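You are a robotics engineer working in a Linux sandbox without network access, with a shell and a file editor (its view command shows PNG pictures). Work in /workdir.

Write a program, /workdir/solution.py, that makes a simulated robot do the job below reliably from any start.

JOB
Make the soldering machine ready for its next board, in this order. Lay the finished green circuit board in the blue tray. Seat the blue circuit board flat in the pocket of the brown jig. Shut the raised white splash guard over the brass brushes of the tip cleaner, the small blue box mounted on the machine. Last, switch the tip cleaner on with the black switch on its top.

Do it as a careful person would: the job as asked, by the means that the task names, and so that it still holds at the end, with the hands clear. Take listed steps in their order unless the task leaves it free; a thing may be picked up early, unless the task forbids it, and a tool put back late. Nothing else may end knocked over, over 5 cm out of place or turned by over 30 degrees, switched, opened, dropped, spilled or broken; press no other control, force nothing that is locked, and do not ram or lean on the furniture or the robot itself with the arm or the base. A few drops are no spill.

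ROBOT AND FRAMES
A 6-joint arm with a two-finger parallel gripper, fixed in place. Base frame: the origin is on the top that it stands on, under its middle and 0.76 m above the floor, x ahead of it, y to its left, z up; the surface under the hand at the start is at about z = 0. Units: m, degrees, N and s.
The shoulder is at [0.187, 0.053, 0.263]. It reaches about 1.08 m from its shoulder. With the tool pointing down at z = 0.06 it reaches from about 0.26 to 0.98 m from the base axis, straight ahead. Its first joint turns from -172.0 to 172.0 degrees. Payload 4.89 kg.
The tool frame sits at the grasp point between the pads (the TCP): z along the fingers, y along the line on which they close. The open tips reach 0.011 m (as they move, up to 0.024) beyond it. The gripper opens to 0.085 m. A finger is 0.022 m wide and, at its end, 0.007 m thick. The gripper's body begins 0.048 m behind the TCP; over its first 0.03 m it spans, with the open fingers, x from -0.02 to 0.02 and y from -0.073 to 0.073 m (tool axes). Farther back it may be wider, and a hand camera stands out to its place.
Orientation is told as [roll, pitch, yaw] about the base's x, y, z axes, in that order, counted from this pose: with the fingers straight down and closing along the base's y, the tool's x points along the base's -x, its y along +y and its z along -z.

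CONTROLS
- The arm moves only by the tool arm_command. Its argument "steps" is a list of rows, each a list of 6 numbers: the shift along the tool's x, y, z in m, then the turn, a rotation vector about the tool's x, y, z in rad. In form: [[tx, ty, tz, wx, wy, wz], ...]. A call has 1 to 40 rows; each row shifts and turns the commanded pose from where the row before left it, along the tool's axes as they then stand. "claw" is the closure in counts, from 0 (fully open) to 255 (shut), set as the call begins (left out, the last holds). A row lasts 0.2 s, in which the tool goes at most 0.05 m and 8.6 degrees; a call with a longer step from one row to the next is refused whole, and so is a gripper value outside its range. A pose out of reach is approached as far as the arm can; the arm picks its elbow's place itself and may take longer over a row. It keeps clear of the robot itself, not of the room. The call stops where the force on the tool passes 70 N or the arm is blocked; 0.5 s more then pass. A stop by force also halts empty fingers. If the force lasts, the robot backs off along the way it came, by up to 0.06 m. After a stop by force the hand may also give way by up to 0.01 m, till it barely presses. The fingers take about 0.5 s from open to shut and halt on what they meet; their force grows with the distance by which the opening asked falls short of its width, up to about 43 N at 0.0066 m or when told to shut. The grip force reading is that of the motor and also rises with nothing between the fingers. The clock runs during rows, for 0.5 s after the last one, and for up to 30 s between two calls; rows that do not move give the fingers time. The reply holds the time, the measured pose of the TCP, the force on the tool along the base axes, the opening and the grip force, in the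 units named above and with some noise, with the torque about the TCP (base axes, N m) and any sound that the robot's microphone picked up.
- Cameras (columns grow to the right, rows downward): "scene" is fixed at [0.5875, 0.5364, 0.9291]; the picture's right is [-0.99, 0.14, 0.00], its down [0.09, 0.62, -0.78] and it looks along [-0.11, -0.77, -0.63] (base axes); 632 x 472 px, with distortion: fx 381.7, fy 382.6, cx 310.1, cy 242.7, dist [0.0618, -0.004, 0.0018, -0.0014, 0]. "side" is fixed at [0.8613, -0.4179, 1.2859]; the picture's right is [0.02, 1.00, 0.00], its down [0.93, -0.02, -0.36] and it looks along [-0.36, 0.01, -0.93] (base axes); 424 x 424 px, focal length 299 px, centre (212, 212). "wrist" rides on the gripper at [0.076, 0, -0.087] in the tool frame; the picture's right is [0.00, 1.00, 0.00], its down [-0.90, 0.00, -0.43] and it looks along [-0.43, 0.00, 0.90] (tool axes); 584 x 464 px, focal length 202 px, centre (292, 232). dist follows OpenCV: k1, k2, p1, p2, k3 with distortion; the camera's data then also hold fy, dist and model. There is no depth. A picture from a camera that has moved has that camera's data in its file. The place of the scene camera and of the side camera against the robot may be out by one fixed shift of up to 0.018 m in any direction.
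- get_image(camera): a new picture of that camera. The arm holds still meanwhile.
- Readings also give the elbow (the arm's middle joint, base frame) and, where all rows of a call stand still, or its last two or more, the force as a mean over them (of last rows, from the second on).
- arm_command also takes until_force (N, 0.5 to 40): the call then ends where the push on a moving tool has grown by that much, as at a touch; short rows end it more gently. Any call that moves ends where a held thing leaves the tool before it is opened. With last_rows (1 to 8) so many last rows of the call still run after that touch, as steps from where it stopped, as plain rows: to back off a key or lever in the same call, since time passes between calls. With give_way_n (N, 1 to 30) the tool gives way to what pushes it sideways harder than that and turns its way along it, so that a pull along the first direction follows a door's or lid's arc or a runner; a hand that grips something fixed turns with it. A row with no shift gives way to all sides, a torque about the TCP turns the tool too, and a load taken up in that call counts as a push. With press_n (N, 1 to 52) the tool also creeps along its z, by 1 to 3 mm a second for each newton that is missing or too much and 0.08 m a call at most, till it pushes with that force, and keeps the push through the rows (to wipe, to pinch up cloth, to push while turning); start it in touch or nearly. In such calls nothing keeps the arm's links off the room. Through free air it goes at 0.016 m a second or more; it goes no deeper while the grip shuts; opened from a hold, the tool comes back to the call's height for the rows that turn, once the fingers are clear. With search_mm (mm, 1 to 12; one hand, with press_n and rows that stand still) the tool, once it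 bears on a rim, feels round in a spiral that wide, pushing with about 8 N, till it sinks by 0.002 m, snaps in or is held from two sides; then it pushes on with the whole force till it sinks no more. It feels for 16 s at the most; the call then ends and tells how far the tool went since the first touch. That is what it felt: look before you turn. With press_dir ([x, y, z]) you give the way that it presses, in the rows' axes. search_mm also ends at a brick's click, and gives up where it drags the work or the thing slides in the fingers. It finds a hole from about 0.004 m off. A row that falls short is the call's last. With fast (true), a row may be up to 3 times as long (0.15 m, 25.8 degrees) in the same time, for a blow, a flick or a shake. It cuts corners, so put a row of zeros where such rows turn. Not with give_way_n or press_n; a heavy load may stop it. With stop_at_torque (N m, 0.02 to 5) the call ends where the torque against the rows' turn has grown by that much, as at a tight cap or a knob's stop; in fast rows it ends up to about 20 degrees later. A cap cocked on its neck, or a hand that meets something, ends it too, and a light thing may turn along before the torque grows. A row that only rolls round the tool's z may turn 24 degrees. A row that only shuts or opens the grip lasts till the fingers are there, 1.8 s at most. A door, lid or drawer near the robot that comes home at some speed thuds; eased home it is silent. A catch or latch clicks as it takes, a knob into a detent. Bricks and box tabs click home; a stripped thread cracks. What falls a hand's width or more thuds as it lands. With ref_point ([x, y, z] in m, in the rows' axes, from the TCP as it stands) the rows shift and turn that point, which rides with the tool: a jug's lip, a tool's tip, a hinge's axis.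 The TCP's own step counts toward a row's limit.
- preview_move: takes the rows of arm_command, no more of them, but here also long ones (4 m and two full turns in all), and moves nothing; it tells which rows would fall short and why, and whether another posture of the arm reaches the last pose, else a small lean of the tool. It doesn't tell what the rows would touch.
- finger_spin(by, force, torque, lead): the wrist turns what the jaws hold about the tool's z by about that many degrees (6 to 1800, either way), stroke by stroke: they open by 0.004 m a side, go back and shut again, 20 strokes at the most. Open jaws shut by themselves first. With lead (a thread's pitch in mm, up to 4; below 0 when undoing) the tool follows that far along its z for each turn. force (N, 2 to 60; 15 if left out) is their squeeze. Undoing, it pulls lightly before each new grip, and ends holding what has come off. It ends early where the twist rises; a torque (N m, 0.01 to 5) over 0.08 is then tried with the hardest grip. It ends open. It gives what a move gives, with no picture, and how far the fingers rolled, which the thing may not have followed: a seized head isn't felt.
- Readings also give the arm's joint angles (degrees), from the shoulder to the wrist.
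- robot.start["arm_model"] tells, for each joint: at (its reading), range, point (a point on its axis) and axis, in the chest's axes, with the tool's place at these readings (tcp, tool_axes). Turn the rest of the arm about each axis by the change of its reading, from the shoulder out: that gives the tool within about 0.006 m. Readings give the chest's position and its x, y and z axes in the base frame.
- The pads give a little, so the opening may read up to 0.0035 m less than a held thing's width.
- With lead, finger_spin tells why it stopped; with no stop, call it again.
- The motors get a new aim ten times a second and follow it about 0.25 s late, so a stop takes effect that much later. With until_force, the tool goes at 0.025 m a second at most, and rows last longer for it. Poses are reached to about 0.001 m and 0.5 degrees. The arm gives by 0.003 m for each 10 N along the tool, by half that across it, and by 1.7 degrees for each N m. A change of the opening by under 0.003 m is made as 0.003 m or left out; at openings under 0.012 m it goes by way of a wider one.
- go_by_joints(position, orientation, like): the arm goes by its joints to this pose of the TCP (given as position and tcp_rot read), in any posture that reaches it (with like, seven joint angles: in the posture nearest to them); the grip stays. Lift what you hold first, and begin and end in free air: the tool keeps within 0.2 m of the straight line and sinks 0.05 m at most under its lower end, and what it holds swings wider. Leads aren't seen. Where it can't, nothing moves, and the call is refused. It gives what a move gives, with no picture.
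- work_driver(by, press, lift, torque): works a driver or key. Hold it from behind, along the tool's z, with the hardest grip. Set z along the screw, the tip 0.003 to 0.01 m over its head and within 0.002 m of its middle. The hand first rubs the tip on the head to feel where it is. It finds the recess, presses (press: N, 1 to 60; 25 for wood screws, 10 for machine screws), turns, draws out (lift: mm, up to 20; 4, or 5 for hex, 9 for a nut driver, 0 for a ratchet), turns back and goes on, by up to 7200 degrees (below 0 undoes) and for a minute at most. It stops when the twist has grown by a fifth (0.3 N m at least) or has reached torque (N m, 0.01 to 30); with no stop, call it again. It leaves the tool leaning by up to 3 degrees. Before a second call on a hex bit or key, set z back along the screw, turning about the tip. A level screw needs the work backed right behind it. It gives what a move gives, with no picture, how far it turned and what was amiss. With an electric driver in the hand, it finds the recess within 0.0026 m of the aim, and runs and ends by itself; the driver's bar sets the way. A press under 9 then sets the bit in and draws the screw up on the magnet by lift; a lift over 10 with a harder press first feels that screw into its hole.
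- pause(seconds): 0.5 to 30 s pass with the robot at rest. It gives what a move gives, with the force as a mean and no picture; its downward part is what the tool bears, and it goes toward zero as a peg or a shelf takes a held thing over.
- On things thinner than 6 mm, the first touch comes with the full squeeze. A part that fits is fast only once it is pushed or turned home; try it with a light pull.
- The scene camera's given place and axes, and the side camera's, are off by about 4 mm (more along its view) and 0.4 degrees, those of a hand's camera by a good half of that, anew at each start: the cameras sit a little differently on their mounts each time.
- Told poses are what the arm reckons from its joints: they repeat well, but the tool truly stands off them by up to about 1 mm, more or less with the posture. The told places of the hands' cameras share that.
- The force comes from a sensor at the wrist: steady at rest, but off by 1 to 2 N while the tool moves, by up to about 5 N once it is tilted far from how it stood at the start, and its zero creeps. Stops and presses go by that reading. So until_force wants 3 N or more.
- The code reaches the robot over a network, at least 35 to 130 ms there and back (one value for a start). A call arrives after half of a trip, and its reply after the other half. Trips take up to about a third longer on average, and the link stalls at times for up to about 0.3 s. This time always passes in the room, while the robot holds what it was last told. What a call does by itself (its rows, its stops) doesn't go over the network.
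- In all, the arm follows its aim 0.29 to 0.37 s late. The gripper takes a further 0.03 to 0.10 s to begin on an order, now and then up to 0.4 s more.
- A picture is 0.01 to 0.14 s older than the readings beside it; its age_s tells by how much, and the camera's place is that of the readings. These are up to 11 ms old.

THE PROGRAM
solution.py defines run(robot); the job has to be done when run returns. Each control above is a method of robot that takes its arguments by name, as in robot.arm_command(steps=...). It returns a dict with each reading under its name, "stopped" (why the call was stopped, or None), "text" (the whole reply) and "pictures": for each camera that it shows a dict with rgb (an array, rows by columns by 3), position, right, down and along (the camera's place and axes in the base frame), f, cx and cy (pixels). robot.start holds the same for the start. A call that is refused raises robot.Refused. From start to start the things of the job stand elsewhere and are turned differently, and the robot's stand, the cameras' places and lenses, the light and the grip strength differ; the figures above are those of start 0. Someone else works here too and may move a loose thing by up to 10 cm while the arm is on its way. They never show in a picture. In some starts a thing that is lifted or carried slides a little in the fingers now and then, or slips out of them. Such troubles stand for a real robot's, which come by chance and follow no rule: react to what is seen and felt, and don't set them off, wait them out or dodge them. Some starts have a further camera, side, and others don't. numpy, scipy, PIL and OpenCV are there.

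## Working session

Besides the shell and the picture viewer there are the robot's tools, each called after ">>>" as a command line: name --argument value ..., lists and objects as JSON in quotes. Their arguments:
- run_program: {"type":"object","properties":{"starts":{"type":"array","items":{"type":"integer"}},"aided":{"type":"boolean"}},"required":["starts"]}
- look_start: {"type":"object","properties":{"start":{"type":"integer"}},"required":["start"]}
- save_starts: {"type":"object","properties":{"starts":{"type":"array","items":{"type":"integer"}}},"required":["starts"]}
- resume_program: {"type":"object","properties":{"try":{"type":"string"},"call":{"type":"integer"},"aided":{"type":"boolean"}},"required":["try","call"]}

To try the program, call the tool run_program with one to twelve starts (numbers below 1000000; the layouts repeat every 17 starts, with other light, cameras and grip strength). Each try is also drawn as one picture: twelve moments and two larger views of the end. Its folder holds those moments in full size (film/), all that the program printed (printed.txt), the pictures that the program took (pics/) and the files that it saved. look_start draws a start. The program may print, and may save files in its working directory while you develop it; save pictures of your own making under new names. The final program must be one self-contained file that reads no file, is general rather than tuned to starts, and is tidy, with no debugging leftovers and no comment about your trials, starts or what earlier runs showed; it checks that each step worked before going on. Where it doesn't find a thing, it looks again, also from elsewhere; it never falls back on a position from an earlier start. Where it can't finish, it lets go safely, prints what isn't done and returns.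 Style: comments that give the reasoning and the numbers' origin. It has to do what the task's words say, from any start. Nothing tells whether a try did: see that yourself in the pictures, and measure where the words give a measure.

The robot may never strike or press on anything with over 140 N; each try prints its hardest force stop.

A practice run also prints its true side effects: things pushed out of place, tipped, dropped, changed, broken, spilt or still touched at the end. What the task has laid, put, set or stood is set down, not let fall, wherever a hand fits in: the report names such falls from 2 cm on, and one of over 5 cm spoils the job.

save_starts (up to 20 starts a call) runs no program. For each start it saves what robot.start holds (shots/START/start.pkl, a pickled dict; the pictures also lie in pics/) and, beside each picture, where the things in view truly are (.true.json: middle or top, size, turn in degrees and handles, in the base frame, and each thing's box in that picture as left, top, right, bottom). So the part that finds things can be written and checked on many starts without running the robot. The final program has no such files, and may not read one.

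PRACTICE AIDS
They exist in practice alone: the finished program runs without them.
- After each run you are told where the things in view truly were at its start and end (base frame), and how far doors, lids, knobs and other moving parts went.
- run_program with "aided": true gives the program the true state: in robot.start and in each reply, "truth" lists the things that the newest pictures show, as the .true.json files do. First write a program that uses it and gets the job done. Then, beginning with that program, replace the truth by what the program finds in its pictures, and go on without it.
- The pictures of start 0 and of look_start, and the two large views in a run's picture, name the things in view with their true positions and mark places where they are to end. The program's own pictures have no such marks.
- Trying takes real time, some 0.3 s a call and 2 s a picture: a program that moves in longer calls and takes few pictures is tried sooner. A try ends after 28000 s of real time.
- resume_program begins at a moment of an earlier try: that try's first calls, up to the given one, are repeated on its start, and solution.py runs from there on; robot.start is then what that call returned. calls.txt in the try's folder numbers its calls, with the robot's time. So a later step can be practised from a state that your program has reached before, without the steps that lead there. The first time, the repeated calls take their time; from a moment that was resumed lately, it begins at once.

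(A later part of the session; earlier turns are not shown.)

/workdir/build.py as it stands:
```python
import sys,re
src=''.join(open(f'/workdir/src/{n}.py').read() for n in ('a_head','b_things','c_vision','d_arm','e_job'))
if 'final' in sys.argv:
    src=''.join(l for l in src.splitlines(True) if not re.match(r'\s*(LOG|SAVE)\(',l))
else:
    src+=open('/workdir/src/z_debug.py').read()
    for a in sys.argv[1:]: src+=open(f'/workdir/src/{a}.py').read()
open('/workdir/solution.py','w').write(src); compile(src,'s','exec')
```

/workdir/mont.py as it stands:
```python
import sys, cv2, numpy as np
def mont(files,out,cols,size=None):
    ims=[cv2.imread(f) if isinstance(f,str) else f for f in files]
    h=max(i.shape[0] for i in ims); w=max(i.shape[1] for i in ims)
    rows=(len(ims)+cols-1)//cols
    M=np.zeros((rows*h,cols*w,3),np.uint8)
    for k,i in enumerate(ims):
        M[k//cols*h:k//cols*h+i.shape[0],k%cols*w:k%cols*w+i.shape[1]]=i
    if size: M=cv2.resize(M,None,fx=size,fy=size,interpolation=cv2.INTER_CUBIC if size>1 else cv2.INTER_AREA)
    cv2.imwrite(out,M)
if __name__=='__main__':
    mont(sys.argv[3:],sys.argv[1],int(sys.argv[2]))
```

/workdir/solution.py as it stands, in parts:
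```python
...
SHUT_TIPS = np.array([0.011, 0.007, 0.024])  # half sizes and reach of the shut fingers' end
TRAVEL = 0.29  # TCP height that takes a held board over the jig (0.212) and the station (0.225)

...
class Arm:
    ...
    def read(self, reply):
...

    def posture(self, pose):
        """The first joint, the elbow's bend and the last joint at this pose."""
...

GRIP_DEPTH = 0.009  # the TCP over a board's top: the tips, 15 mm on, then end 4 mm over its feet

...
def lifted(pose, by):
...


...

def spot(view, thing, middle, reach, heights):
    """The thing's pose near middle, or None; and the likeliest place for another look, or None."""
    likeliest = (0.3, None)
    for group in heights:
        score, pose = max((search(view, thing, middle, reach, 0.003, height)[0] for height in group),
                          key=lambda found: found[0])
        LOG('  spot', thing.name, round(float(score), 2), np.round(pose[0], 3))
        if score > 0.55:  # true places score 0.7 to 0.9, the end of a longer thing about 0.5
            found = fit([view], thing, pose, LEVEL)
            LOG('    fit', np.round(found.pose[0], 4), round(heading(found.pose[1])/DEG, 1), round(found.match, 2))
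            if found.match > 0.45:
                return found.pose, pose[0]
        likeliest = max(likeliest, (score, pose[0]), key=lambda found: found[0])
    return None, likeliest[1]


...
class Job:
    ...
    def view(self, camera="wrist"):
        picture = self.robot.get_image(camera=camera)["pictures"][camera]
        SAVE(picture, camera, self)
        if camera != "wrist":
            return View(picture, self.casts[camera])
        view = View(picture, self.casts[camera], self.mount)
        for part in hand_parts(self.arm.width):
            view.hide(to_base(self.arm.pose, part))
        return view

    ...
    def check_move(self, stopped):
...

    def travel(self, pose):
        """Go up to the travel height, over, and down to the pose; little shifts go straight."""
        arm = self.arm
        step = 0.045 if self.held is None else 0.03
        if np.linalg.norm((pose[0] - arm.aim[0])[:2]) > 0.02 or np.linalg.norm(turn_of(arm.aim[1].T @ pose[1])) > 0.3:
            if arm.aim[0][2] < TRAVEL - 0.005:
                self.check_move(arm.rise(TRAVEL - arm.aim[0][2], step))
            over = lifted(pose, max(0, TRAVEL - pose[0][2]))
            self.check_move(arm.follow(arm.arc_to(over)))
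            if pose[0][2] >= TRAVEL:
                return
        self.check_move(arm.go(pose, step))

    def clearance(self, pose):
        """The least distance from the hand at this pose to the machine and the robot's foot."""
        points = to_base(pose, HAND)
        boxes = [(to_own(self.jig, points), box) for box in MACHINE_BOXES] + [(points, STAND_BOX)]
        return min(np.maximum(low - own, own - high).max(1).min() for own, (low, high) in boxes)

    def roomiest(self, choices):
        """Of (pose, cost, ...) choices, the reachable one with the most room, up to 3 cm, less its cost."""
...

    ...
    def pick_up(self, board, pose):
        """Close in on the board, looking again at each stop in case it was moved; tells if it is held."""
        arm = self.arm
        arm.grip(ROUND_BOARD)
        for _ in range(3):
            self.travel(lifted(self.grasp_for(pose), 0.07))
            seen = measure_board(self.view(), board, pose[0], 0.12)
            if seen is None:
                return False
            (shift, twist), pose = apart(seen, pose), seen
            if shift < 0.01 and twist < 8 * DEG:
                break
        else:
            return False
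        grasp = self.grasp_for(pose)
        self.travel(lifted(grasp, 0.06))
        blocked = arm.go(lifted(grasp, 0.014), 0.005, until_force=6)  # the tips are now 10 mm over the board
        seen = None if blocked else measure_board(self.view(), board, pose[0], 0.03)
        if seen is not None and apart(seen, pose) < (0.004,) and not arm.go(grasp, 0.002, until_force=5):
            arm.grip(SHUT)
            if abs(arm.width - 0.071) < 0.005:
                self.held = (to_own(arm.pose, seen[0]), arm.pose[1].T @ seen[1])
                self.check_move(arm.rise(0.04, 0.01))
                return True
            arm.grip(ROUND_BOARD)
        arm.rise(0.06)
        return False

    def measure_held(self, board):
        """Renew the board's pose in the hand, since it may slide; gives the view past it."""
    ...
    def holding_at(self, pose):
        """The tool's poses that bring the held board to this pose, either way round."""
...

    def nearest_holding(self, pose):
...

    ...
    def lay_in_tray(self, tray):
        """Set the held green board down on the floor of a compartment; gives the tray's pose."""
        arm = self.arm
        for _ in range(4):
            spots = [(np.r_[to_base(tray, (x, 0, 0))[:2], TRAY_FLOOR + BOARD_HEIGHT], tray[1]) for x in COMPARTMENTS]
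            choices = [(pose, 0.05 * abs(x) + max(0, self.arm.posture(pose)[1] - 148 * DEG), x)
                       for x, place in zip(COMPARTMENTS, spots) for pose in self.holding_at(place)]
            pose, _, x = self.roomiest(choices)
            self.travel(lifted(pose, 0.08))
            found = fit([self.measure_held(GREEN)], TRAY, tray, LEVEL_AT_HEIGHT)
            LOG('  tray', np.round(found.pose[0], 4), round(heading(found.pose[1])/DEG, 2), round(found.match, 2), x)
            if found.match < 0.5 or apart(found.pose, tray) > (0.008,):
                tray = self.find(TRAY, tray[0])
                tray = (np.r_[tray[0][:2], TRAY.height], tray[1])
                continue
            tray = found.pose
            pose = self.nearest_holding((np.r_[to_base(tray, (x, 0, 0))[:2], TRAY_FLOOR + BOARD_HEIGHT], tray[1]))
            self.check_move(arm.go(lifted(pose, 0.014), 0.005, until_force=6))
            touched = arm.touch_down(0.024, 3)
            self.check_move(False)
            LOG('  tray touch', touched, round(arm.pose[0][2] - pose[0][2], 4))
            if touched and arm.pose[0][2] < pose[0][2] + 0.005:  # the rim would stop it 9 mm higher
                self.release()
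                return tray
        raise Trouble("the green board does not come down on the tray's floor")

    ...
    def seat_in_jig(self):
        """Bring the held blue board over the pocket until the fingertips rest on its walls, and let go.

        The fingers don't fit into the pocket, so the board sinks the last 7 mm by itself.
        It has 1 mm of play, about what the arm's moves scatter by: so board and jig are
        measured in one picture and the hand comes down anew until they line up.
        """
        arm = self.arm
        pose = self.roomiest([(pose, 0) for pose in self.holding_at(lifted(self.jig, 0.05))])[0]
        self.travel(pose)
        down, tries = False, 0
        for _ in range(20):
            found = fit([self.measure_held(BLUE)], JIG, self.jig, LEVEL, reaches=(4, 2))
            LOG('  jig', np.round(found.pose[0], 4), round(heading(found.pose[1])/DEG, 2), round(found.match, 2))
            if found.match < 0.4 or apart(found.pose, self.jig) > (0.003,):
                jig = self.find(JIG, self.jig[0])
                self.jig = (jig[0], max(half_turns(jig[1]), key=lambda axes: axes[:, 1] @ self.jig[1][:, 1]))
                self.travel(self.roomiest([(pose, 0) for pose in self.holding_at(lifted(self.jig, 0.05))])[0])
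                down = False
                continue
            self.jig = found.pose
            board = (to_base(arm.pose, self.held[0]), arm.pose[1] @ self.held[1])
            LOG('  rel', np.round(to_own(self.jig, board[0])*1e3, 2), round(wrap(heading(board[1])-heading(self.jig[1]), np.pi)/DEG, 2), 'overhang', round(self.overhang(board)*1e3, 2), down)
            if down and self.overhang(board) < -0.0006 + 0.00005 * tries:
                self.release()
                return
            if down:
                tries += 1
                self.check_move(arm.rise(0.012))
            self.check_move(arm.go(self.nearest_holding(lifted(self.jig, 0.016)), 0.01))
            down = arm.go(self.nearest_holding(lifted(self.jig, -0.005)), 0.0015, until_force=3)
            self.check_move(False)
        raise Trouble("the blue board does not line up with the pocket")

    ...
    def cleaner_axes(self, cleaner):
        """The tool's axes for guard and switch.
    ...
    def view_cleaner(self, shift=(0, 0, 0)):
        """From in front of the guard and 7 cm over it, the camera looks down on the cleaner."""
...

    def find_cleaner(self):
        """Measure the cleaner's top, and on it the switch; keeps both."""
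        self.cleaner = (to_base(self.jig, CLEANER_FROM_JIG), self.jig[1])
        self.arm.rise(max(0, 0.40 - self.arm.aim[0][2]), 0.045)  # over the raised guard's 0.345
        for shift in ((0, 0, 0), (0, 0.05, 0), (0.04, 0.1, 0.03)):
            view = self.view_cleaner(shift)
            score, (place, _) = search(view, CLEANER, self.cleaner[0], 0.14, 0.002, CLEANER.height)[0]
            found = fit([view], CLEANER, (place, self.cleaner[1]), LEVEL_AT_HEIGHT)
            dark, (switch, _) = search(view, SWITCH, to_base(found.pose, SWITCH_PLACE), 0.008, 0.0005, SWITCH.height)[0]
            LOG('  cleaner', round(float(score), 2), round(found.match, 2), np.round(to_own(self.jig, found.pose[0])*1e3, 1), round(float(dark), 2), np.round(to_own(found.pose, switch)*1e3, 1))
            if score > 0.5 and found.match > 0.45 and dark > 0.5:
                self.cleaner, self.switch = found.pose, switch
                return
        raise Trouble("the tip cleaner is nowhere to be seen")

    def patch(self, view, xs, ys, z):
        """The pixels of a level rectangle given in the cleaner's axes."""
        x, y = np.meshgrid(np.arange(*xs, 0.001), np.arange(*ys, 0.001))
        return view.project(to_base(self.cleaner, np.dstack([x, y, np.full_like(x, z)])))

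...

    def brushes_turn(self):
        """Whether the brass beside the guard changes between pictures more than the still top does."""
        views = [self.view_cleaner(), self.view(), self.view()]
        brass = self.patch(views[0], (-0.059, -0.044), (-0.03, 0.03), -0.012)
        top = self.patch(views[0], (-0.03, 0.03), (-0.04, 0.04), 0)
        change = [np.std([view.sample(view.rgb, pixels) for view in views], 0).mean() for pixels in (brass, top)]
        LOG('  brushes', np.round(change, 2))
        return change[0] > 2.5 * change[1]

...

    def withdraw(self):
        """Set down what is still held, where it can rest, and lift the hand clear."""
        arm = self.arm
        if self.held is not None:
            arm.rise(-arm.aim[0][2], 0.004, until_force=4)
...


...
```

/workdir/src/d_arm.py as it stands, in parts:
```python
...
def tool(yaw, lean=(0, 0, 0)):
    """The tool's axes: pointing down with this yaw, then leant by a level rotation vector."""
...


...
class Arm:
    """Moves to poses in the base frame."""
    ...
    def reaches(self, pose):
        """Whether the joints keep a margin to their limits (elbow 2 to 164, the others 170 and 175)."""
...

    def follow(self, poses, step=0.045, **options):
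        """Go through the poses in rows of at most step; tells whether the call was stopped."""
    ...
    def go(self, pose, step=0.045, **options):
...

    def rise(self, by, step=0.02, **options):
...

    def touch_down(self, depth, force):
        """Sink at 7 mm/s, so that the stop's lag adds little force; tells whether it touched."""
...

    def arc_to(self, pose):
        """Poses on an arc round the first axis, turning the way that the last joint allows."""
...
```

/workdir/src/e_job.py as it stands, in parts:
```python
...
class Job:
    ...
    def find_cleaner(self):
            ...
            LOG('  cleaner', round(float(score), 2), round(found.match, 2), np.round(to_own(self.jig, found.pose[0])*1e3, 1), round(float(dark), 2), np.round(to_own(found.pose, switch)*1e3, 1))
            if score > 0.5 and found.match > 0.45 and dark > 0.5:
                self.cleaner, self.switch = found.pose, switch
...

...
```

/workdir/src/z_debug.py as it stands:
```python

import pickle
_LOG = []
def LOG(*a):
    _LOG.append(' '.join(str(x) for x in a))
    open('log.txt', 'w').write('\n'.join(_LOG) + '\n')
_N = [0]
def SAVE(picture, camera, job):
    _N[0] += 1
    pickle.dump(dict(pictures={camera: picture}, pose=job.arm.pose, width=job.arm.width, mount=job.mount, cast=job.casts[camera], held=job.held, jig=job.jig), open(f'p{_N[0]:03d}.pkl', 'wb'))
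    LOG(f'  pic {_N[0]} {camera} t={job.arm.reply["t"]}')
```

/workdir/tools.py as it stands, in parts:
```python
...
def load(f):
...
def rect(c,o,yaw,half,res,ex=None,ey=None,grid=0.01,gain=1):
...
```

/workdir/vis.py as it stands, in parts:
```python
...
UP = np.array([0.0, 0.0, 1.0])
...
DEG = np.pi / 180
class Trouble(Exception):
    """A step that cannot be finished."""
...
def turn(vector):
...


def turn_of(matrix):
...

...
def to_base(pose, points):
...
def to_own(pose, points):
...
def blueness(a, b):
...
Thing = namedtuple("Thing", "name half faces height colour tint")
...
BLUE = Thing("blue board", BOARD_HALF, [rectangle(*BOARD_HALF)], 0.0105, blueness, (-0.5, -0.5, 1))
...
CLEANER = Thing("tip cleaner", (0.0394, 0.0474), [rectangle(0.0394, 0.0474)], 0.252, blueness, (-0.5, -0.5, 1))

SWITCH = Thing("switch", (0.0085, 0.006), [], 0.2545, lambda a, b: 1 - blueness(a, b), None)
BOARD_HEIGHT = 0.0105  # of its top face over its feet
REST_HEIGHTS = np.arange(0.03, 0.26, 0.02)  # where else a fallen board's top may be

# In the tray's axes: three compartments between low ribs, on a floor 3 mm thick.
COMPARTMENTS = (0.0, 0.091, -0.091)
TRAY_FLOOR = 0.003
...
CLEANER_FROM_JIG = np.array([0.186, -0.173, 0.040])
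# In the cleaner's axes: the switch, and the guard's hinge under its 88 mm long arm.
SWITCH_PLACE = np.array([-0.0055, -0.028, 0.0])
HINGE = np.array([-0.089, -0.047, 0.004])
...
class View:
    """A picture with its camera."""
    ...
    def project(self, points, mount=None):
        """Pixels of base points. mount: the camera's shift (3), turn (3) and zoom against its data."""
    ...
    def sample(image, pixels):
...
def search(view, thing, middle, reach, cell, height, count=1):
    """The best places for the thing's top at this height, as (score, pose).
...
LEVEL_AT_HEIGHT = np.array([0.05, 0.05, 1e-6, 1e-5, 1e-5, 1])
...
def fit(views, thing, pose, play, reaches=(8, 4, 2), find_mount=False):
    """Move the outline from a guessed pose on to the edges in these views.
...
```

View /workdir/v/a.png

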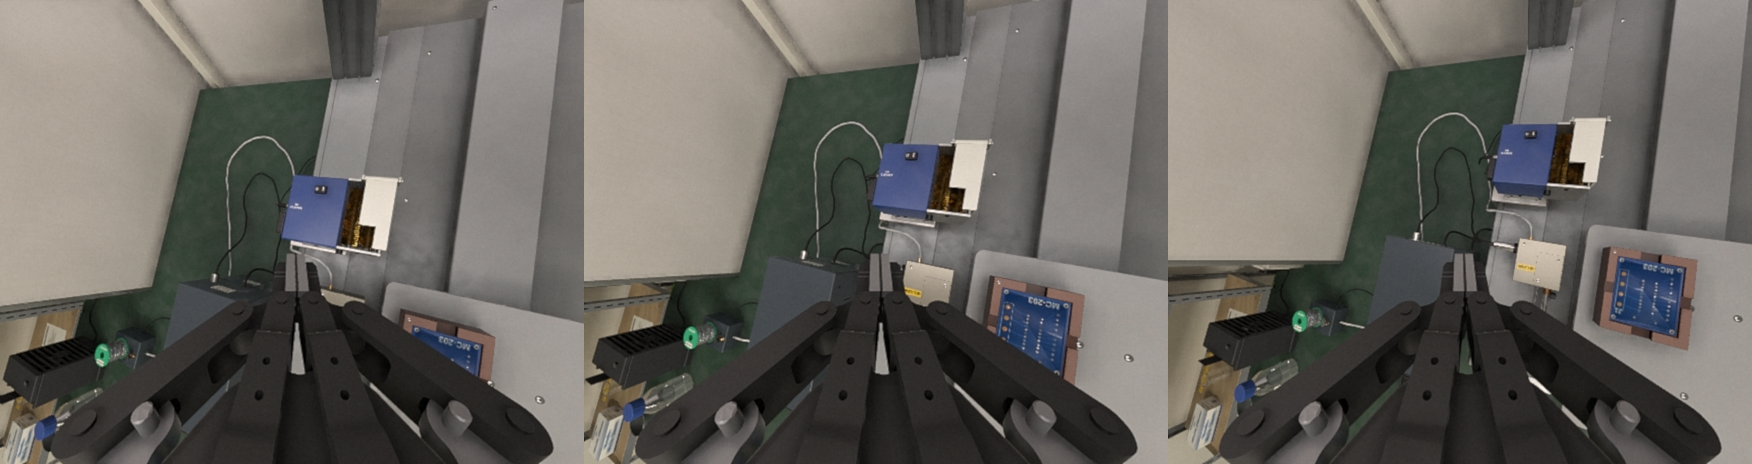

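```bash
cd /workdir && sed -i 's/and dark > 0.5:/and dark > 0.3:/' src/e_job.py && python build.py x1
```

```text
(no output)
```

>>> resume_program --try "010_start0" --call 86 --aided true

```text
start 0: the program crashed; ended at 164 s after 23 calls; force stops 0; side effects: none; picture: runs/012_start0/film.png
truly, at the start (base frame, m): circuit board middle [0.475, -0.456, 0.186], turned -94.0 degrees; blue board tray top [0.3, -0.178, 0.003], turned -180.0 degrees; circuit board middle [0.719, 0.035, 0.006], turned 75.0 degrees; jig pocket top [0.465, -0.612, 0.2], turned -180.0 degrees; splash guard middle [0.564, -0.829, 0.295], turned to 90.0 degrees (shut 0.0, open 105.0); tip cleaner switch middle [0.645, -0.812, 0.254], turned to -12.0 degrees (shut -12.0, open 12.0)
truly, at the end (base frame, m): circuit board middle [0.396, -0.178, 0.009], turned 180.0 degrees; blue board tray top [0.304, -0.178, 0.003], turned -180.0 degrees; circuit board middle [0.465, -0.612, 0.206], turned -1.0 degrees; jig pocket top [0.465, -0.612, 0.2], turned 180.0 degrees; splash guard middle [0.564, -0.793, 0.253], turned to -0.0 degrees (shut 0.0, open 105.0); blue board tray middle [0.304, -0.178, 0.006], turned -180.0 degrees; pen middle [0.52, -0.25, 0.005], turned -98.0 degrees; job card middle [-0.01, -0.23, 0.001], turned 177.0 degrees; usb lead middle [0.074, -0.43, 0.008]; sliding table middle [0.4, -0.553, 0.169], slid to 0.0 (shut 0.0, open 0.38); rubber stamp middle [-0.15, -0.215, 0.034], turned -175.0 degrees
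truly, parts that move: splash guard turns from 0 (shut) to 105 (open) degrees: 90 at the start, -0 to 90 on the way, -0 at the end; tip cleaner switch turns from -12 (shut) to 12 (open) degrees: -12 at the start, -12 to 11.9 on the way, 11.9 at the end; left brass roller brush turns from 0 (shut) to 360 (open) degrees: 0 at the start, 0 to 16021.9 on the way, 16021.9 at the end; right brass roller brush turns from 0 (shut) to 360 (open) degrees: 0 at the start, 0 to 16021.9 on the way, 16021.9 at the end; sliding table slides from 0 (shut) to 380 (open) mm: 0 at the start, 0 to 0 on the way, 0 at the end; red emergency stop slides from 0 (shut) to 6 (open) mm: 0 at the start, 0 to 0 on the way, 0 at the end
Traceback (most recent call last):
  File "solution.py", line 983, in run
    arm.go((np.array([.305+x,-.177,.042]),tool(-np.pi/2)))
    ~~~~~~^^^^^^^^^^^^^^^^^^^^^^^^^^^^^^^^^^^^^^^^^^^^^^^^
  File "solution.py", line 421, in go
    return self.follow([pose], step, **options)
           ~~~~~~~~~~~^^^^^^^^^^^^^^^^^^^^^^^^^
  File "solution.py", line 417, in follow
    raise Trouble("the arm falls short of its aim")
<run_path>.Trouble: the arm falls short of its aim
```

```bash
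cd /workdir && cat runs/012_start0/log.txt | cut -c1-220
```

```text
   move [ 0.6128 -0.7009  0.4117] [-21.4, 31.5, 89.9] err [-0.2 -0.2 -0.1] [0. 0. 0.]  [-1.0, -0.1, 1.3] 0.0 []
   move [ 0.6121 -0.7028  0.4118] [-21.4, 31.5, 90.4] err [-0.2 -0.2 -0.2] [ 0.1 -0.1 -0.1]  [-1.1, -0.4, 1.4] 0.0 []
  pic 1 wrist t=134.3
  cleaner 0.91 0.68 [ 186.2 -171.7   40. ] 0.48 [ -5.  -27.    2.5]
switch [ 0.64779329 -0.80808266  0.2545    ]
   move [ 0.6335 -0.7686  0.3142] [-21.6, 31.7, 89.8] err [ 0.7 -0.5 -0.3] [0.1 0.2 0.1]  [-1.3, -0.5, 1.8] 0.0 []
  pic 2 wrist t=136.9
   move [ 0.6559 -0.804   0.3101] [-21.5, 31.7, 89.8] err [-0.1  0.4 -0.5] [-0.   0.2  0.1]  [-0.9, -0.2, 1.9] 0.0 []
   move [ 0.6439 -0.8049  0.2899] [-21.6, 31.8, 89.8] err [-0.1 -0.5  0.2] [0.1 0.3 0. ]  [-0.4, 0.1, 2.1] 0.0 []
   move [ 0.6372 -0.8049  0.2817] [-21.9, 31.7, 89.9] err [ 2.2 -0.5  7.7] [0.4 0.2 0. ] stopped in row 15: the force on the tool changed by as much  [-2.3, 0.7, 5.0] 0.0 ['heard: click']
[-0.00834485 -0.00047314  0.00022581] []
   move [ 0.6394 -0.8054  0.3107] [-21.4, 31.2, 90.2] err [ 2.2 -0.5 -1. ] [-0.3 -0.6 -0.1]  [-0.6, 0.1, 1.6] 0.0 []
[11.9]
   move [ 0.6335 -0.7686  0.3142] [-21.3, 31.7, 90.3] err [ 0.7 -0.5 -0.3] [ 0.   0.  -0.3]  [-0.6, -0.7, 2.5] 0.0 []
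  pic 3 wrist t=147.2
   move [ 0.6338 -0.7684  0.4134] [-21.3, 31.6, 90.3] err [ 0.6 -0.1 -1. ] [ 0.  -0.1 -0.1]  [-0.5, -0.7, 1.6] 0.0 []
   move [ 0.3054 -0.1762  0.2909] [0.1, 0.1, -90.1] err [1.4 0.8 0.9] [-0.1  0.1  0.1]  [-0.1, -0.2, -0.1] 0.0 []
   move [ 0.3044 -0.1763  0.0507] [-0.2, 0.3, -90.0] err [0.4 0.7 0.7] [ 0.2  0.3 -0. ]  [0.1, 0.1, 0.2] 0.0 []
   move [ 0.3047 -0.1772  0.042 ] [-0.1, 0.2, -90.0] err [-0.3 -0.2  0. ] [ 0.1  0.2 -0. ]  [0.3, -0.2, -0.2] 0.0 []
   move [ 0.3051 -0.1774  0.0269] [-0.1, 0.2, -90.0] err [ 0.2 -0.3  9.9] [ 0.   0.1 -0. ] stopped in row 13: the force on the tool changed by as much  [1.0, -0.1, 0.4] 0.0 []
tip z 0 0.0029
   move [ 0.3052 -0.1772  0.0466] [0.1, 0.0, -90.0] err [ 0.1  0.2 -0.3] [-0.2 -0.2  0. ]  [0.3, 0.3, -0.4] 0.0 []
   move [ 0.2801 -0.1762  0.044 ] [0.1, 0.0, -90.0] err [20.1  0.8  2. ] [-0.1 -0.   0. ]  [0.9, -0.1, 0.1] 0.0 []
```

```bash
cd /workdir && cat > src/x1.py <<'E'

def run(robot):
    arm=Arm(robot)
    for x in (.045,.035):
        arm.go((np.array([.305+x,-.177,.045]),tool(-np.pi/2)))
        arm.touch_down(.028,3); LOG('tip z',x,arm.pose[0][2]-.024)
        arm.rise(.02)
    # look at the green board from low and from the side
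    arm.rise(.05,claw=0)
    for yaw,lean,p in ((-np.pi/2,(0,0,0),(.396,-.178,.06)),(np.pi/2,(0,0,0),(.396,-.1,.03)),(np.pi,(0,0,0),(.47,-.178,.03))):
        arm.rise(.05); arm.follow(arm.arc_to((np.array(p)+.05*UP,tool(yaw,lean)))); arm.rise(-.05); robot.pause(seconds=.5); robot.get_image(camera='wrist')
E
python build.py x1; tail -2 runs/012_start0/calls.txt; cat > /tmp/a.py <<'E'
import sys; sys.path.insert(0,'/workdir')
from tools import *
mont([rect(load(f'runs/012_start0/p00{i}.pkl'),[.6478,-.8081,.257],0,0.02,0.0001,grid=0.005,gain=1.3) for i in (1,2,3)],'v/a.png',3)
E
python /tmp/a.py
```

```text
108 162.4 s arm_command
109 164.4 s arm_command
```

View /workdir/v/a.png

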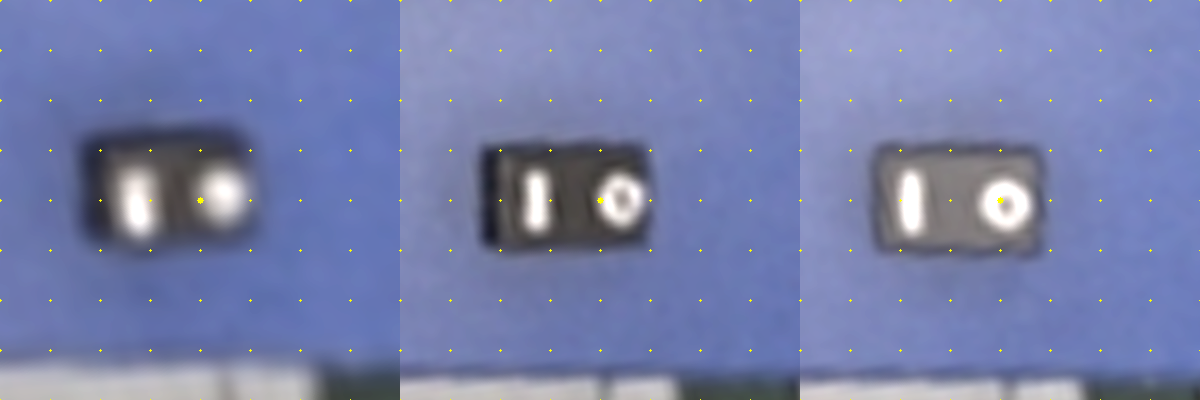

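>>> resume_program --try "012_start0" --call 108 --aided true

```text
start 0: the program ran to its end; ended at 202 s after 22 calls; force stops 0; side effects: none; picture: runs/013_start0/film.png
truly, at the start (base frame, m): circuit board middle [0.475, -0.456, 0.186], turned -94.0 degrees; blue board tray top [0.3, -0.178, 0.003], turned -180.0 degrees; circuit board middle [0.719, 0.035, 0.006], turned 75.0 degrees; jig pocket top [0.465, -0.612, 0.2], turned -180.0 degrees; splash guard middle [0.564, -0.829, 0.295], turned to 90.0 degrees (shut 0.0, open 105.0); tip cleaner switch middle [0.645, -0.812, 0.254], turned to -12.0 degrees (shut -12.0, open 12.0)
truly, at the end (base frame, m): circuit board middle [0.396, -0.178, 0.009], turned 180.0 degrees; blue board tray top [0.304, -0.178, 0.003], turned -180.0 degrees; circuit board middle [0.465, -0.612, 0.206], turned -1.0 degrees; jig pocket top [0.465, -0.612, 0.2], turned 180.0 degrees; splash guard middle [0.564, -0.793, 0.253], turned to -0.0 degrees (shut 0.0, open 105.0); pen middle [0.52, -0.25, 0.005], turned -98.0 degrees; blue board tray middle [0.304, -0.178, 0.006], turned -180.0 degrees; circuit board middle [0.76, -0.183, 0.009], turned -180.0 degrees; black board tray middle [0.76, -0.183, 0.006], turned -180.0 degrees; red emergency stop middle [0.148, -0.381, 0.062], slid to 0.0 (shut 0.0, open 0.006); soldering station switch middle [0.763, -0.389, 0.204], turned to -12.0 degrees (shut -12.0, open 12.0); sliding table middle [0.4, -0.553, 0.169], slid to 0.0 (shut 0.0, open 0.38); feed length dial middle [0.852, -0.385, 0.064], turned to 0.0 degrees (shut -60.0, open 60.0)
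truly, parts that move: splash guard turns from 0 (shut) to 105 (open) degrees: 90 at the start, -0 to 90 on the way, -0 at the end; tip cleaner switch turns from -12 (shut) to 12 (open) degrees: -12 at the start, -12 to 11.9 on the way, 11.9 at the end; left brass roller brush turns from 0 (shut) to 360 (open) degrees: 0 at the start, 0 to 16021.9 on the way, 16021.9 at the end; right brass roller brush turns from 0 (shut) to 360 (open) degrees: 0 at the start, 0 to 16021.9 on the way, 16021.9 at the end; sliding table slides from 0 (shut) to 380 (open) mm: 0 at the start, 0 to 0 on the way, 0 at the end; red emergency stop slides from 0 (shut) to 6 (open) mm: 0 at the start, 0 to 0 on the way, 0 at the end; soldering station switch turns from -12 (shut) to 12 (open) degrees: -12 at the start, -12 to -12 on the way, -12 at the end; feed length dial turns from -60 (shut) to 60 (open) degrees: 0 at the start, 0 to 0 on the way, 0 at the end
```

```bash
cd /workdir && cat runs/013_start0/log.txt | cut -c1-220; ls runs/013_start0/pics | tail -6; cat > /tmp/a.py <<'E'
import sys,glob; sys.path.insert(0,'/workdir')
from tools import *
mont(sorted(glob.glob('runs/013_start0/pics/*wrist.png'))[-3:],'v/a.png',2,1.5)
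E
python /tmp/a.py
```

```text
   move [ 0.35   -0.1769  0.0448] [-0.3, -0.2, -90.0] err [ 0.   0.1 -0.2] [ 0.3 -0.2  0. ]  [0.4, 0.0, -0.3] 0.0 []
   move [ 0.3498 -0.1771  0.0306] [-0.2, -0.1, -90.0] err [-0.2 -0.2 13.7] [ 0. -0. -0.] stopped in row 12: the force on the tool changed by as much  [0.5, 0.1, 0.8] 0.0 []
tip z 0.045 0.006599999999999998
   move [ 0.3497 -0.177   0.0504] [-0.2, -0.1, -90.0] err [-0.1  0.1 -0.2] [0. 0. 0.]  [0.3, 0.3, -0.6] 0.0 []
   move [ 0.3403 -0.1765  0.0451] [-0.1, -0.1, -90.0] err [0.3 0.5 0.1] [ 0.1 -0.1  0. ]  [0.5, -0.1, -0.2] 0.0 []
   move [ 0.3403 -0.1767  0.0267] [-0.2, -0.1, -90.0] err [0.2 0.  9.7] [ 0.1 -0.   0. ] stopped in row 15: the force on the tool changed by as much  [0.5, -0.4, 1.1] 0.0 []
tip z 0.035 0.002700000000000001
   move [ 0.3403 -0.1763  0.0464] [-0.2, -0.1, -90.0] err [ 0.   0.4 -0.3] [0. 0. 0.]  [0.1, 0.0, -0.3] 0.0 []
   move [ 0.34   -0.1767  0.0973] [0.3, -0.3, -90.0] err [-0.3 -0.2  0.8] [-0.5 -0.2 -0. ]  [0.2, 0.1, -0.2] 0.0852 []
   move [ 0.3396 -0.177   0.1475] [0.1, 0.0, -90.0] err [-0.5 -0.4  0.6] [-0.1  0.2  0. ]  [0.3, 0.2, 0.2] 0.0852 []
   move [ 0.396  -0.1783  0.1096] [-0.2, 0.1, -90.0] err [ 0.  -0.3 -0.4] [ 0.2  0.1 -0. ]  [0.6, -0.2, 0.0] 0.0852 []
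   move [ 0.3956 -0.1774  0.0594] [0.0, 0.1, -90.0] err [-0.4  0.7 -0.4] [-0.1  0.1  0. ]  [0.9, 0.2, 0.0] 0.0852 []
   move [ 0.3962 -0.1775  0.1099] [0.0, 0.1, -90.0] err [0.4 0.3 0.3] [-0.1  0.   0. ]  [0.6, 0.0, 0.1] 0.0852 []
   move [ 0.3962 -0.0998  0.0816] [0.0, 0.2, 89.9] err [0.2 0.2 1.6] [-0.   0.2  0.1]  [0.5, -0.1, 0.1] 0.0852 []
   move [ 0.3957 -0.1     0.0309] [0.1, 0.1, 89.8] err [-0.4 -0.1  0.1] [-0.1 -0.   0.1]  [0.1, 0.0, 0.3] 0.0852 []
   move [ 0.3961 -0.0999  0.0819] [0.0, 0.1, 89.8] err [0.2 0.1 1. ] [ 0.  -0.   0.1]  [0.8, 0.2, -0.3] 0.0852 []
   move [ 0.4702 -0.1777  0.0815] [-0.2, 0.0, -180.0] err [0.2 0.3 1.5] [ 0.2 -0.  -0. ]  [0.2, 0.3, 0.1] 0.0852 []
   move [ 0.4705 -0.1779  0.0313] [-0.3, -0.1, -179.9] err [ 0.4 -0.   0.5] [ 0.2 -0.1 -0.1]  [0.5, 0.1, 0.3] 0.0852 []
146_wrist.json
146_wrist.png
152_wrist.json
152_wrist.png
158_wrist.json
158_wrist.png
```

View /workdir/v/a.png

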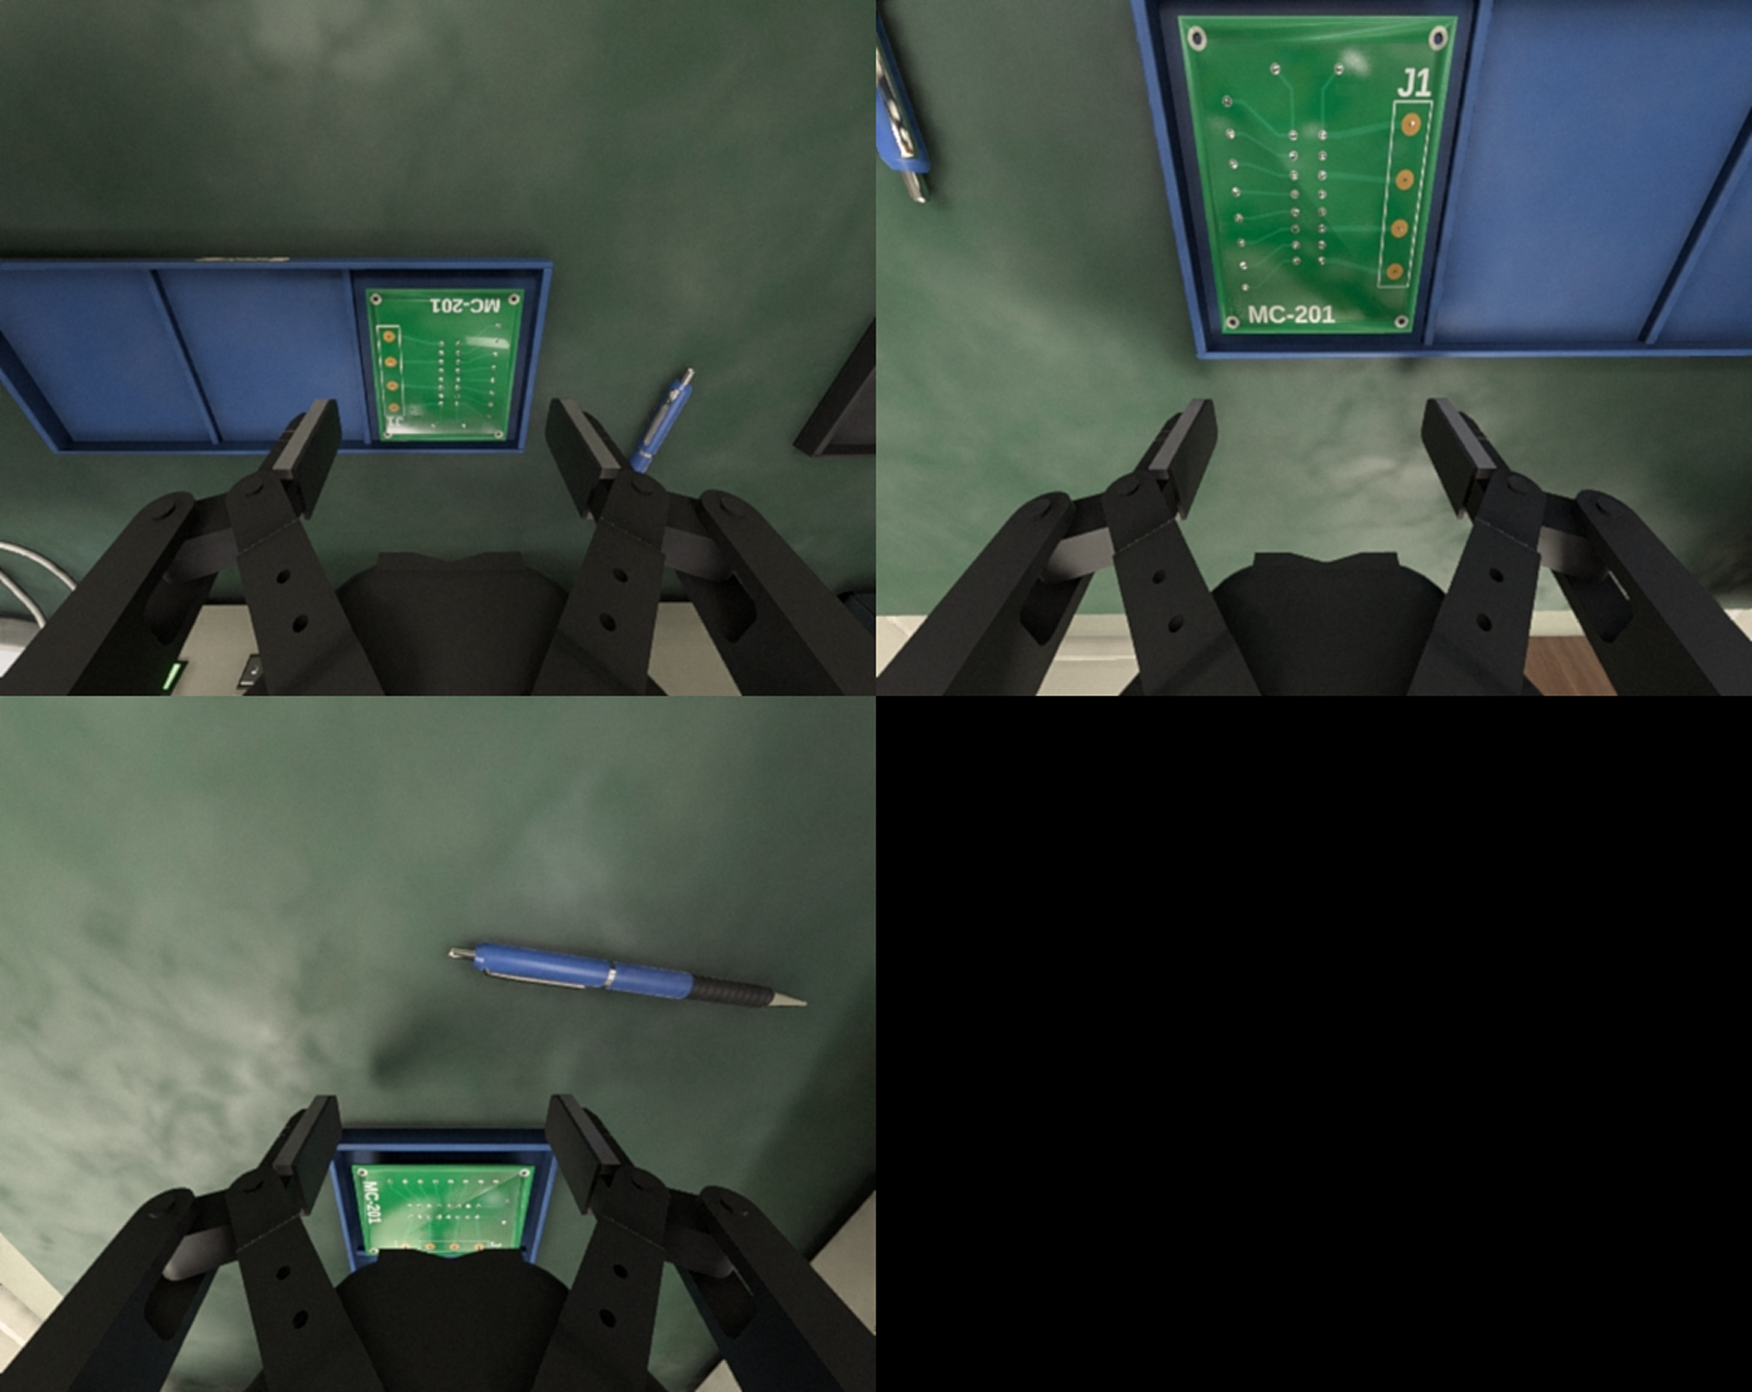

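```bash
cd /workdir && cat > /tmp/ed.py <<'E'
import re
def sub(f,a,b):
    s=open(f).read(); assert s.count(a)==1,(f,a,s.count(a)); open(f,'w').write(s.replace(a,b))
def between(f,a,b,new):
    s=open(f).read(); i=s.index(a); j=s.index(b,i); open(f,'w').write(s[:i]+new+s[j:])
E
cat > /tmp/a.py <<'E'
import sys; sys.path.insert(0,'/tmp')
from ed import *
B,C,D,J=[f'/workdir/src/{n}.py' for n in ('b_things','c_vision','d_arm','e_job')]
sub(B,'''
SWITCH = Thing("switch", (0.0085, 0.006), [], 0.2545, lambda a, b: 1 - blueness(a, b), None)
''','\n')
sub(B,'''# In the cleaner's axes: the switch, and the guard's hinge under its 88 mm long arm.
SWITCH_PLACE = np.array([-0.0055, -0.028, 0.0])''','''# In the cleaner's axes: the rocker's top, and the guard's hinge under its 88 mm long arm.
SWITCH_PLACE = np.array([-0.004, -0.027, 0.005])''')
sub(B,"COMPARTMENTS = (0.0, 0.091, -0.091)","COMPARTMENTS = (0.0, 0.087, -0.087)")
sub(D,"TRAVEL = 0.29  # TCP height that takes a held board over the jig (0.212) and the station (0.225)",
"""TRAVEL = 0.27  # TCP height that takes a held board over the jig (0.212) and the station (0.225)
SKIM = 0.055  # the same for the trays on the bench (0.015)""")
sub(J,"GRIP_DEPTH = 0.009  # the TCP over a board's top: the tips, 15 mm on, then end 4 mm over its feet",
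"""# A board is held by its thin edges, so it should lie as deep between the pads as it can:
# with the TCP this far over its top, the tips (15.3 mm on) end 0.5 mm over its feet.
GRIP_DEPTH = 0.0053""")
sub(J,'''        picture = self.robot.get_image(camera=camera)["pictures"][camera]
''','''        if camera == "wrist":  # the arm lags and the picture is old: let both catch up
            self.arm.read(self.robot.pause(seconds=0.5))
        picture = self.robot.get_image(camera=camera)["pictures"][camera]
''')
between(J,"    def travel(self, pose):","    def clearance(",'''    def travel(self, pose, height=TRAVEL):
        """Go up to this height, over, and down to the pose; little shifts go straight."""
        arm = self.arm
        if np.linalg.norm((pose[0] - arm.aim[0])[:2]) > 0.02 or np.linalg.norm(turn_of(arm.aim[1].T @ pose[1])) > 0.3:
            if arm.aim[0][2] < height - 0.005:
                self.check_move(arm.rise(height - arm.aim[0][2], 0.045))
            self.check_move(arm.follow(arm.arc_to(lifted(pose, max(0, height - pose[0][2])))))
            if pose[0][2] >= height:
                return
        self.check_move(arm.go(pose))

    def in_the_open(self, place):
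        """Whether the hand can turn here at any height: its camera swings 0.115 m round."""
        return to_own(self.jig, place)[1] > 0.39 and np.linalg.norm((place - self.arm.hub)[:2]) > 0.36

    def carry(self, pose):
        """Take the held board to a pose, and stay low over the open bench, where a slip does no harm."""
        if self.in_the_open(self.arm.aim[0]):
            if self.in_the_open(pose[0]):
                return self.travel(pose, SKIM)
            self.travel((np.r_[to_base(self.jig, (0, 0.40, 0))[:2], SKIM], pose[1]), SKIM)
            LOG('  at the gate'); self.measure_held(BLUE)
        self.travel(pose)

''')
sub(J,'''            spots = [(np.r_[to_base(tray, (x, 0, 0))[:2], TRAY_FLOOR + BOARD_HEIGHT], tray[1]) for x in COMPARTMENTS]
            choices = [(pose, 0.05 * abs(x) + max(0, self.arm.posture(pose)[1] - 148 * DEG), x)
                       for x, place in zip(COMPARTMENTS, spots) for pose in self.holding_at(place)]
            pose, _, x = self.roomiest(choices)
            self.travel(lifted(pose, 0.08))
''','''            pose, _, x = self.roomiest([(pose, 0.05 * abs(x), x)
                                        for x in COMPARTMENTS for pose in self.holding_at(compartment(tray, x))])
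            self.carry(lifted(pose, 0.06))
''')
sub(J,"pose = self.nearest_holding((np.r_[to_base(tray, (x, 0, 0))[:2], TRAY_FLOOR + BOARD_HEIGHT], tray[1]))","pose = self.nearest_holding(compartment(tray, x))")
sub(J,"def spot(view,",'''def compartment(tray, x):
    """A board's pose in the tray: lengthwise, which leaves 10 mm of room beside each finger."""
    return np.r_[to_base(tray, (x, 0, 0))[:2], TRAY_FLOOR + BOARD_HEIGHT], tray[1] @ turn(np.pi / 2 * UP)


def spot(view,''')
sub(J,'''[0]
        self.travel(pose)
        down, tries''','''[0]
        self.carry(pose)
        down, tries''')
sub(J,"self.check_move(arm.rise(0.04, 0.01))","self.check_move(arm.rise(0.035, 0.012))")
sub(J,"lifted(grasp, 0.014), 0.005, until_force=6)  # the tips are now 10 mm over the board","lifted(grasp, 0.017), 0.005, until_force=6)  # the tips are now 10 mm over the board")
sub(J,"self.nearest_holding(lifted(self.jig, 0.016)), 0.01)","self.nearest_holding(lifted(self.jig, 0.019)), 0.01)")
sub(J,"self.check_move(arm.rise(0.012))","self.check_move(arm.rise(0.009))")
between(J,"    def find_cleaner(self):","    def patch(",'''    def find_cleaner(self):
        self.cleaner = (to_base(self.jig, CLEANER_FROM_JIG), self.jig[1])
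        self.arm.rise(max(0, 0.40 - self.arm.aim[0][2]), 0.045)  # over the raised guard's 0.345
        for shift in ((0, 0, 0), (0, 0.05, 0), (0.04, 0.1, 0.03)):
            view = self.view_cleaner(shift)
            score, (place, _) = search(view, CLEANER, self.cleaner[0], 0.14, 0.002, CLEANER.height)[0]
            found = fit([view], CLEANER, (place, self.cleaner[1]), LEVEL_AT_HEIGHT)
            LOG('  cleaner', round(float(score), 2), round(found.match, 2), np.round(to_own(self.jig, found.pose[0])*1e3, 1))
            if score > 0.5 and found.match > 0.45:
                self.cleaner = found.pose
                return
        raise Trouble("the tip cleaner is nowhere to be seen")

''')
between(J,"    def brushes_turn(self):","    def withdraw(",'''    def find_rocker(self):
        """The place between the rocker's marks, in the cleaner's axes, from a view beside the fingers."""
        axes = self.cleaner_axes(self.cleaner)
        for shift in ((-0.015, 0.04, 0.055), (-0.005, 0.05, 0.065), (-0.03, 0.035, 0.05)):
            self.check_move(self.arm.go((to_base(self.cleaner, SWITCH_PLACE + shift), axes), 0.03))
            likeness, place = rocker_marks(self.view(), (to_base(self.cleaner, SWITCH_PLACE), self.cleaner[1]))
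            LOG('  rocker', round(float(likeness), 2), np.round(place*1e3, 2))
            if likeness > 0.6:
                return SWITCH_PLACE + place
        raise Trouble("the switch is nowhere to be seen")

    def switch_on(self):
        """Press the rocker's raised half, marked I, with the fingers' lowest corner.

        The rocker's pivot lies 5 mm under its top. So a straight push would jam by friction,
        and the push slants outward instead; and as it tips, its marks move 2.2 mm that way.
        """
        arm = self.arm
        axes = self.cleaner_axes(self.cleaner)
        corner = min((axes @ (SHUT_TIPS * (x, y, 1)) for x in (1, -1) for y in (1, -1)), key=lambda c: c[2])
        push = self.cleaner[1] @ (-0.5, 0, -0.87)
        off = self.find_rocker()
        for x, y, force in ((-0.0055, 0, 7), (-0.004, -0.0015, 10), (-0.007, 0.0015, 10)):  # it tips at 3.5 N
            place = to_base(self.cleaner, off + (x, y, 0)) - corner
            self.check_move(arm.follow([(place - 0.03 * push, axes), (place - 0.007 * push, axes)], 0.015))
            arm.go((place + 0.014 * push, axes), 0.0012, until_force=force)
            arm.rise(0.03)
            if self.find_rocker()[0] < off[0] - 0.0012:
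                return
        raise Trouble("the switch does not stay on")

''')
s=open(C).read()
open(C,'w').write(s+'''

def rocker_marks(view, pose):
    """Find the rocker's white I and O, 8.8 mm apart along x: (likeness, their middle in the pose's axes)."""
    cell = 0.0002
    x, y = np.meshgrid(np.arange(-100, 101) * cell, np.arange(-80, 81) * cell)
    marks = (abs(x + 0.0044) < 0.001) & (abs(y) < 0.003) | (abs(np.hypot(x - 0.0044, y) - 0.0018) < 0.0008)
    inner = np.s_[60:-60, 60:-60]
    marks = cv2.GaussianBlur(marks[inner].astype(np.float32), (0, 0), 4)
    plane = np.dstack([x, y, 0 * x])
    red = view.sample(view.rgb, view.project(to_base(pose, plane)))[..., 0]  # the blue top is dark in red
    likeness = cv2.matchTemplate(red, marks, cv2.TM_CCOEFF_NORMED)
    row, column = np.unravel_index(likeness.argmax(), likeness.shape)
    return likeness.max(), plane[row + len(marks) // 2, column + marks.shape[1] // 2]
''')
E
python /tmp/a.py && python build.py && cat vis.py | head -5 && cat > /tmp/a.py <<'E'
import sys,pickle; sys.path.insert(0,'/workdir')
import solution as S, numpy as np
for i in (1,2,3):
    d=pickle.load(open(f'runs/012_start0/p00{i}.pkl','rb'))
    v=S.View(d['pictures']['wrist'],d['cast'],d['mount'])
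    print(S.rocker_marks(v,(np.array([.6478,-.8081,.257]),np.eye(3))))
class R: start=pickle.load(open('shots/0/start.pkl','rb'))
A=S.Arm(R); print(A.hub)
for x in (.26,.28,.304,.39): print(x,np.degrees(A.posture((np.array([x,-.177,.044]),S.tool(-np.pi/2)))))
E
python /tmp/a.py
```

```text
"""Make the soldering machine ready for its next board.

The fixed cameras tell roughly where things are. The wrist camera then measures
each thing just before it is handled, by fitting its outline to the picture, and
checks the result afterwards. Heights that matter are felt with the fingertips.
(np.float32(0.87105536), array([ 0.    , -0.0014,  0.    ]))
(np.float32(0.9647663), array([ 0.0006, -0.0016,  0.    ]))
(np.float32(0.9432745), array([-0.0016, -0.0018, -0.    ]))
[0.06   0.     0.2631]
0.26 [-71.62661999 161.8322137   18.37338001]
0.28 [-67.15227689 159.30070578  22.84772311]
0.304 [-62.35381529 156.19355504  27.64618471]
0.39 [-49.17701714 144.54501871  40.82298286]
```

```bash
cd /workdir && cat > /tmp/a.py <<'E'
import sys; sys.path.insert(0,'/tmp')
from ed import *
B,C,D,J=[f'/workdir/src/{n}.py' for n in ('b_things','c_vision','d_arm','e_job')]
between(J,"    def roomiest(self, choices):","    # ---- boards",'''    def roomiest(self, choices):
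        """Of (pose, cost, ...) choices, the reachable one with the most room, up to 3 cm, less its cost."""
        def worth(choice):
            _, bend, last = self.arm.posture(choice[0])
            cramped = 0.1 * max(0, bend - 150 * DEG) + 0.001 * abs(last)
            return min(self.clearance(choice[0]), 0.03) - choice[1] - cramped

        choices = [c for c in choices if self.arm.reaches(c[0]) and self.arm.reaches(lifted(c[0], 0.06))]
        if not choices:
            raise Trouble("the place is out of reach")
        return max(choices, key=worth)

''')
E
python /tmp/a.py && python build.py
```

```text
(no output)
```

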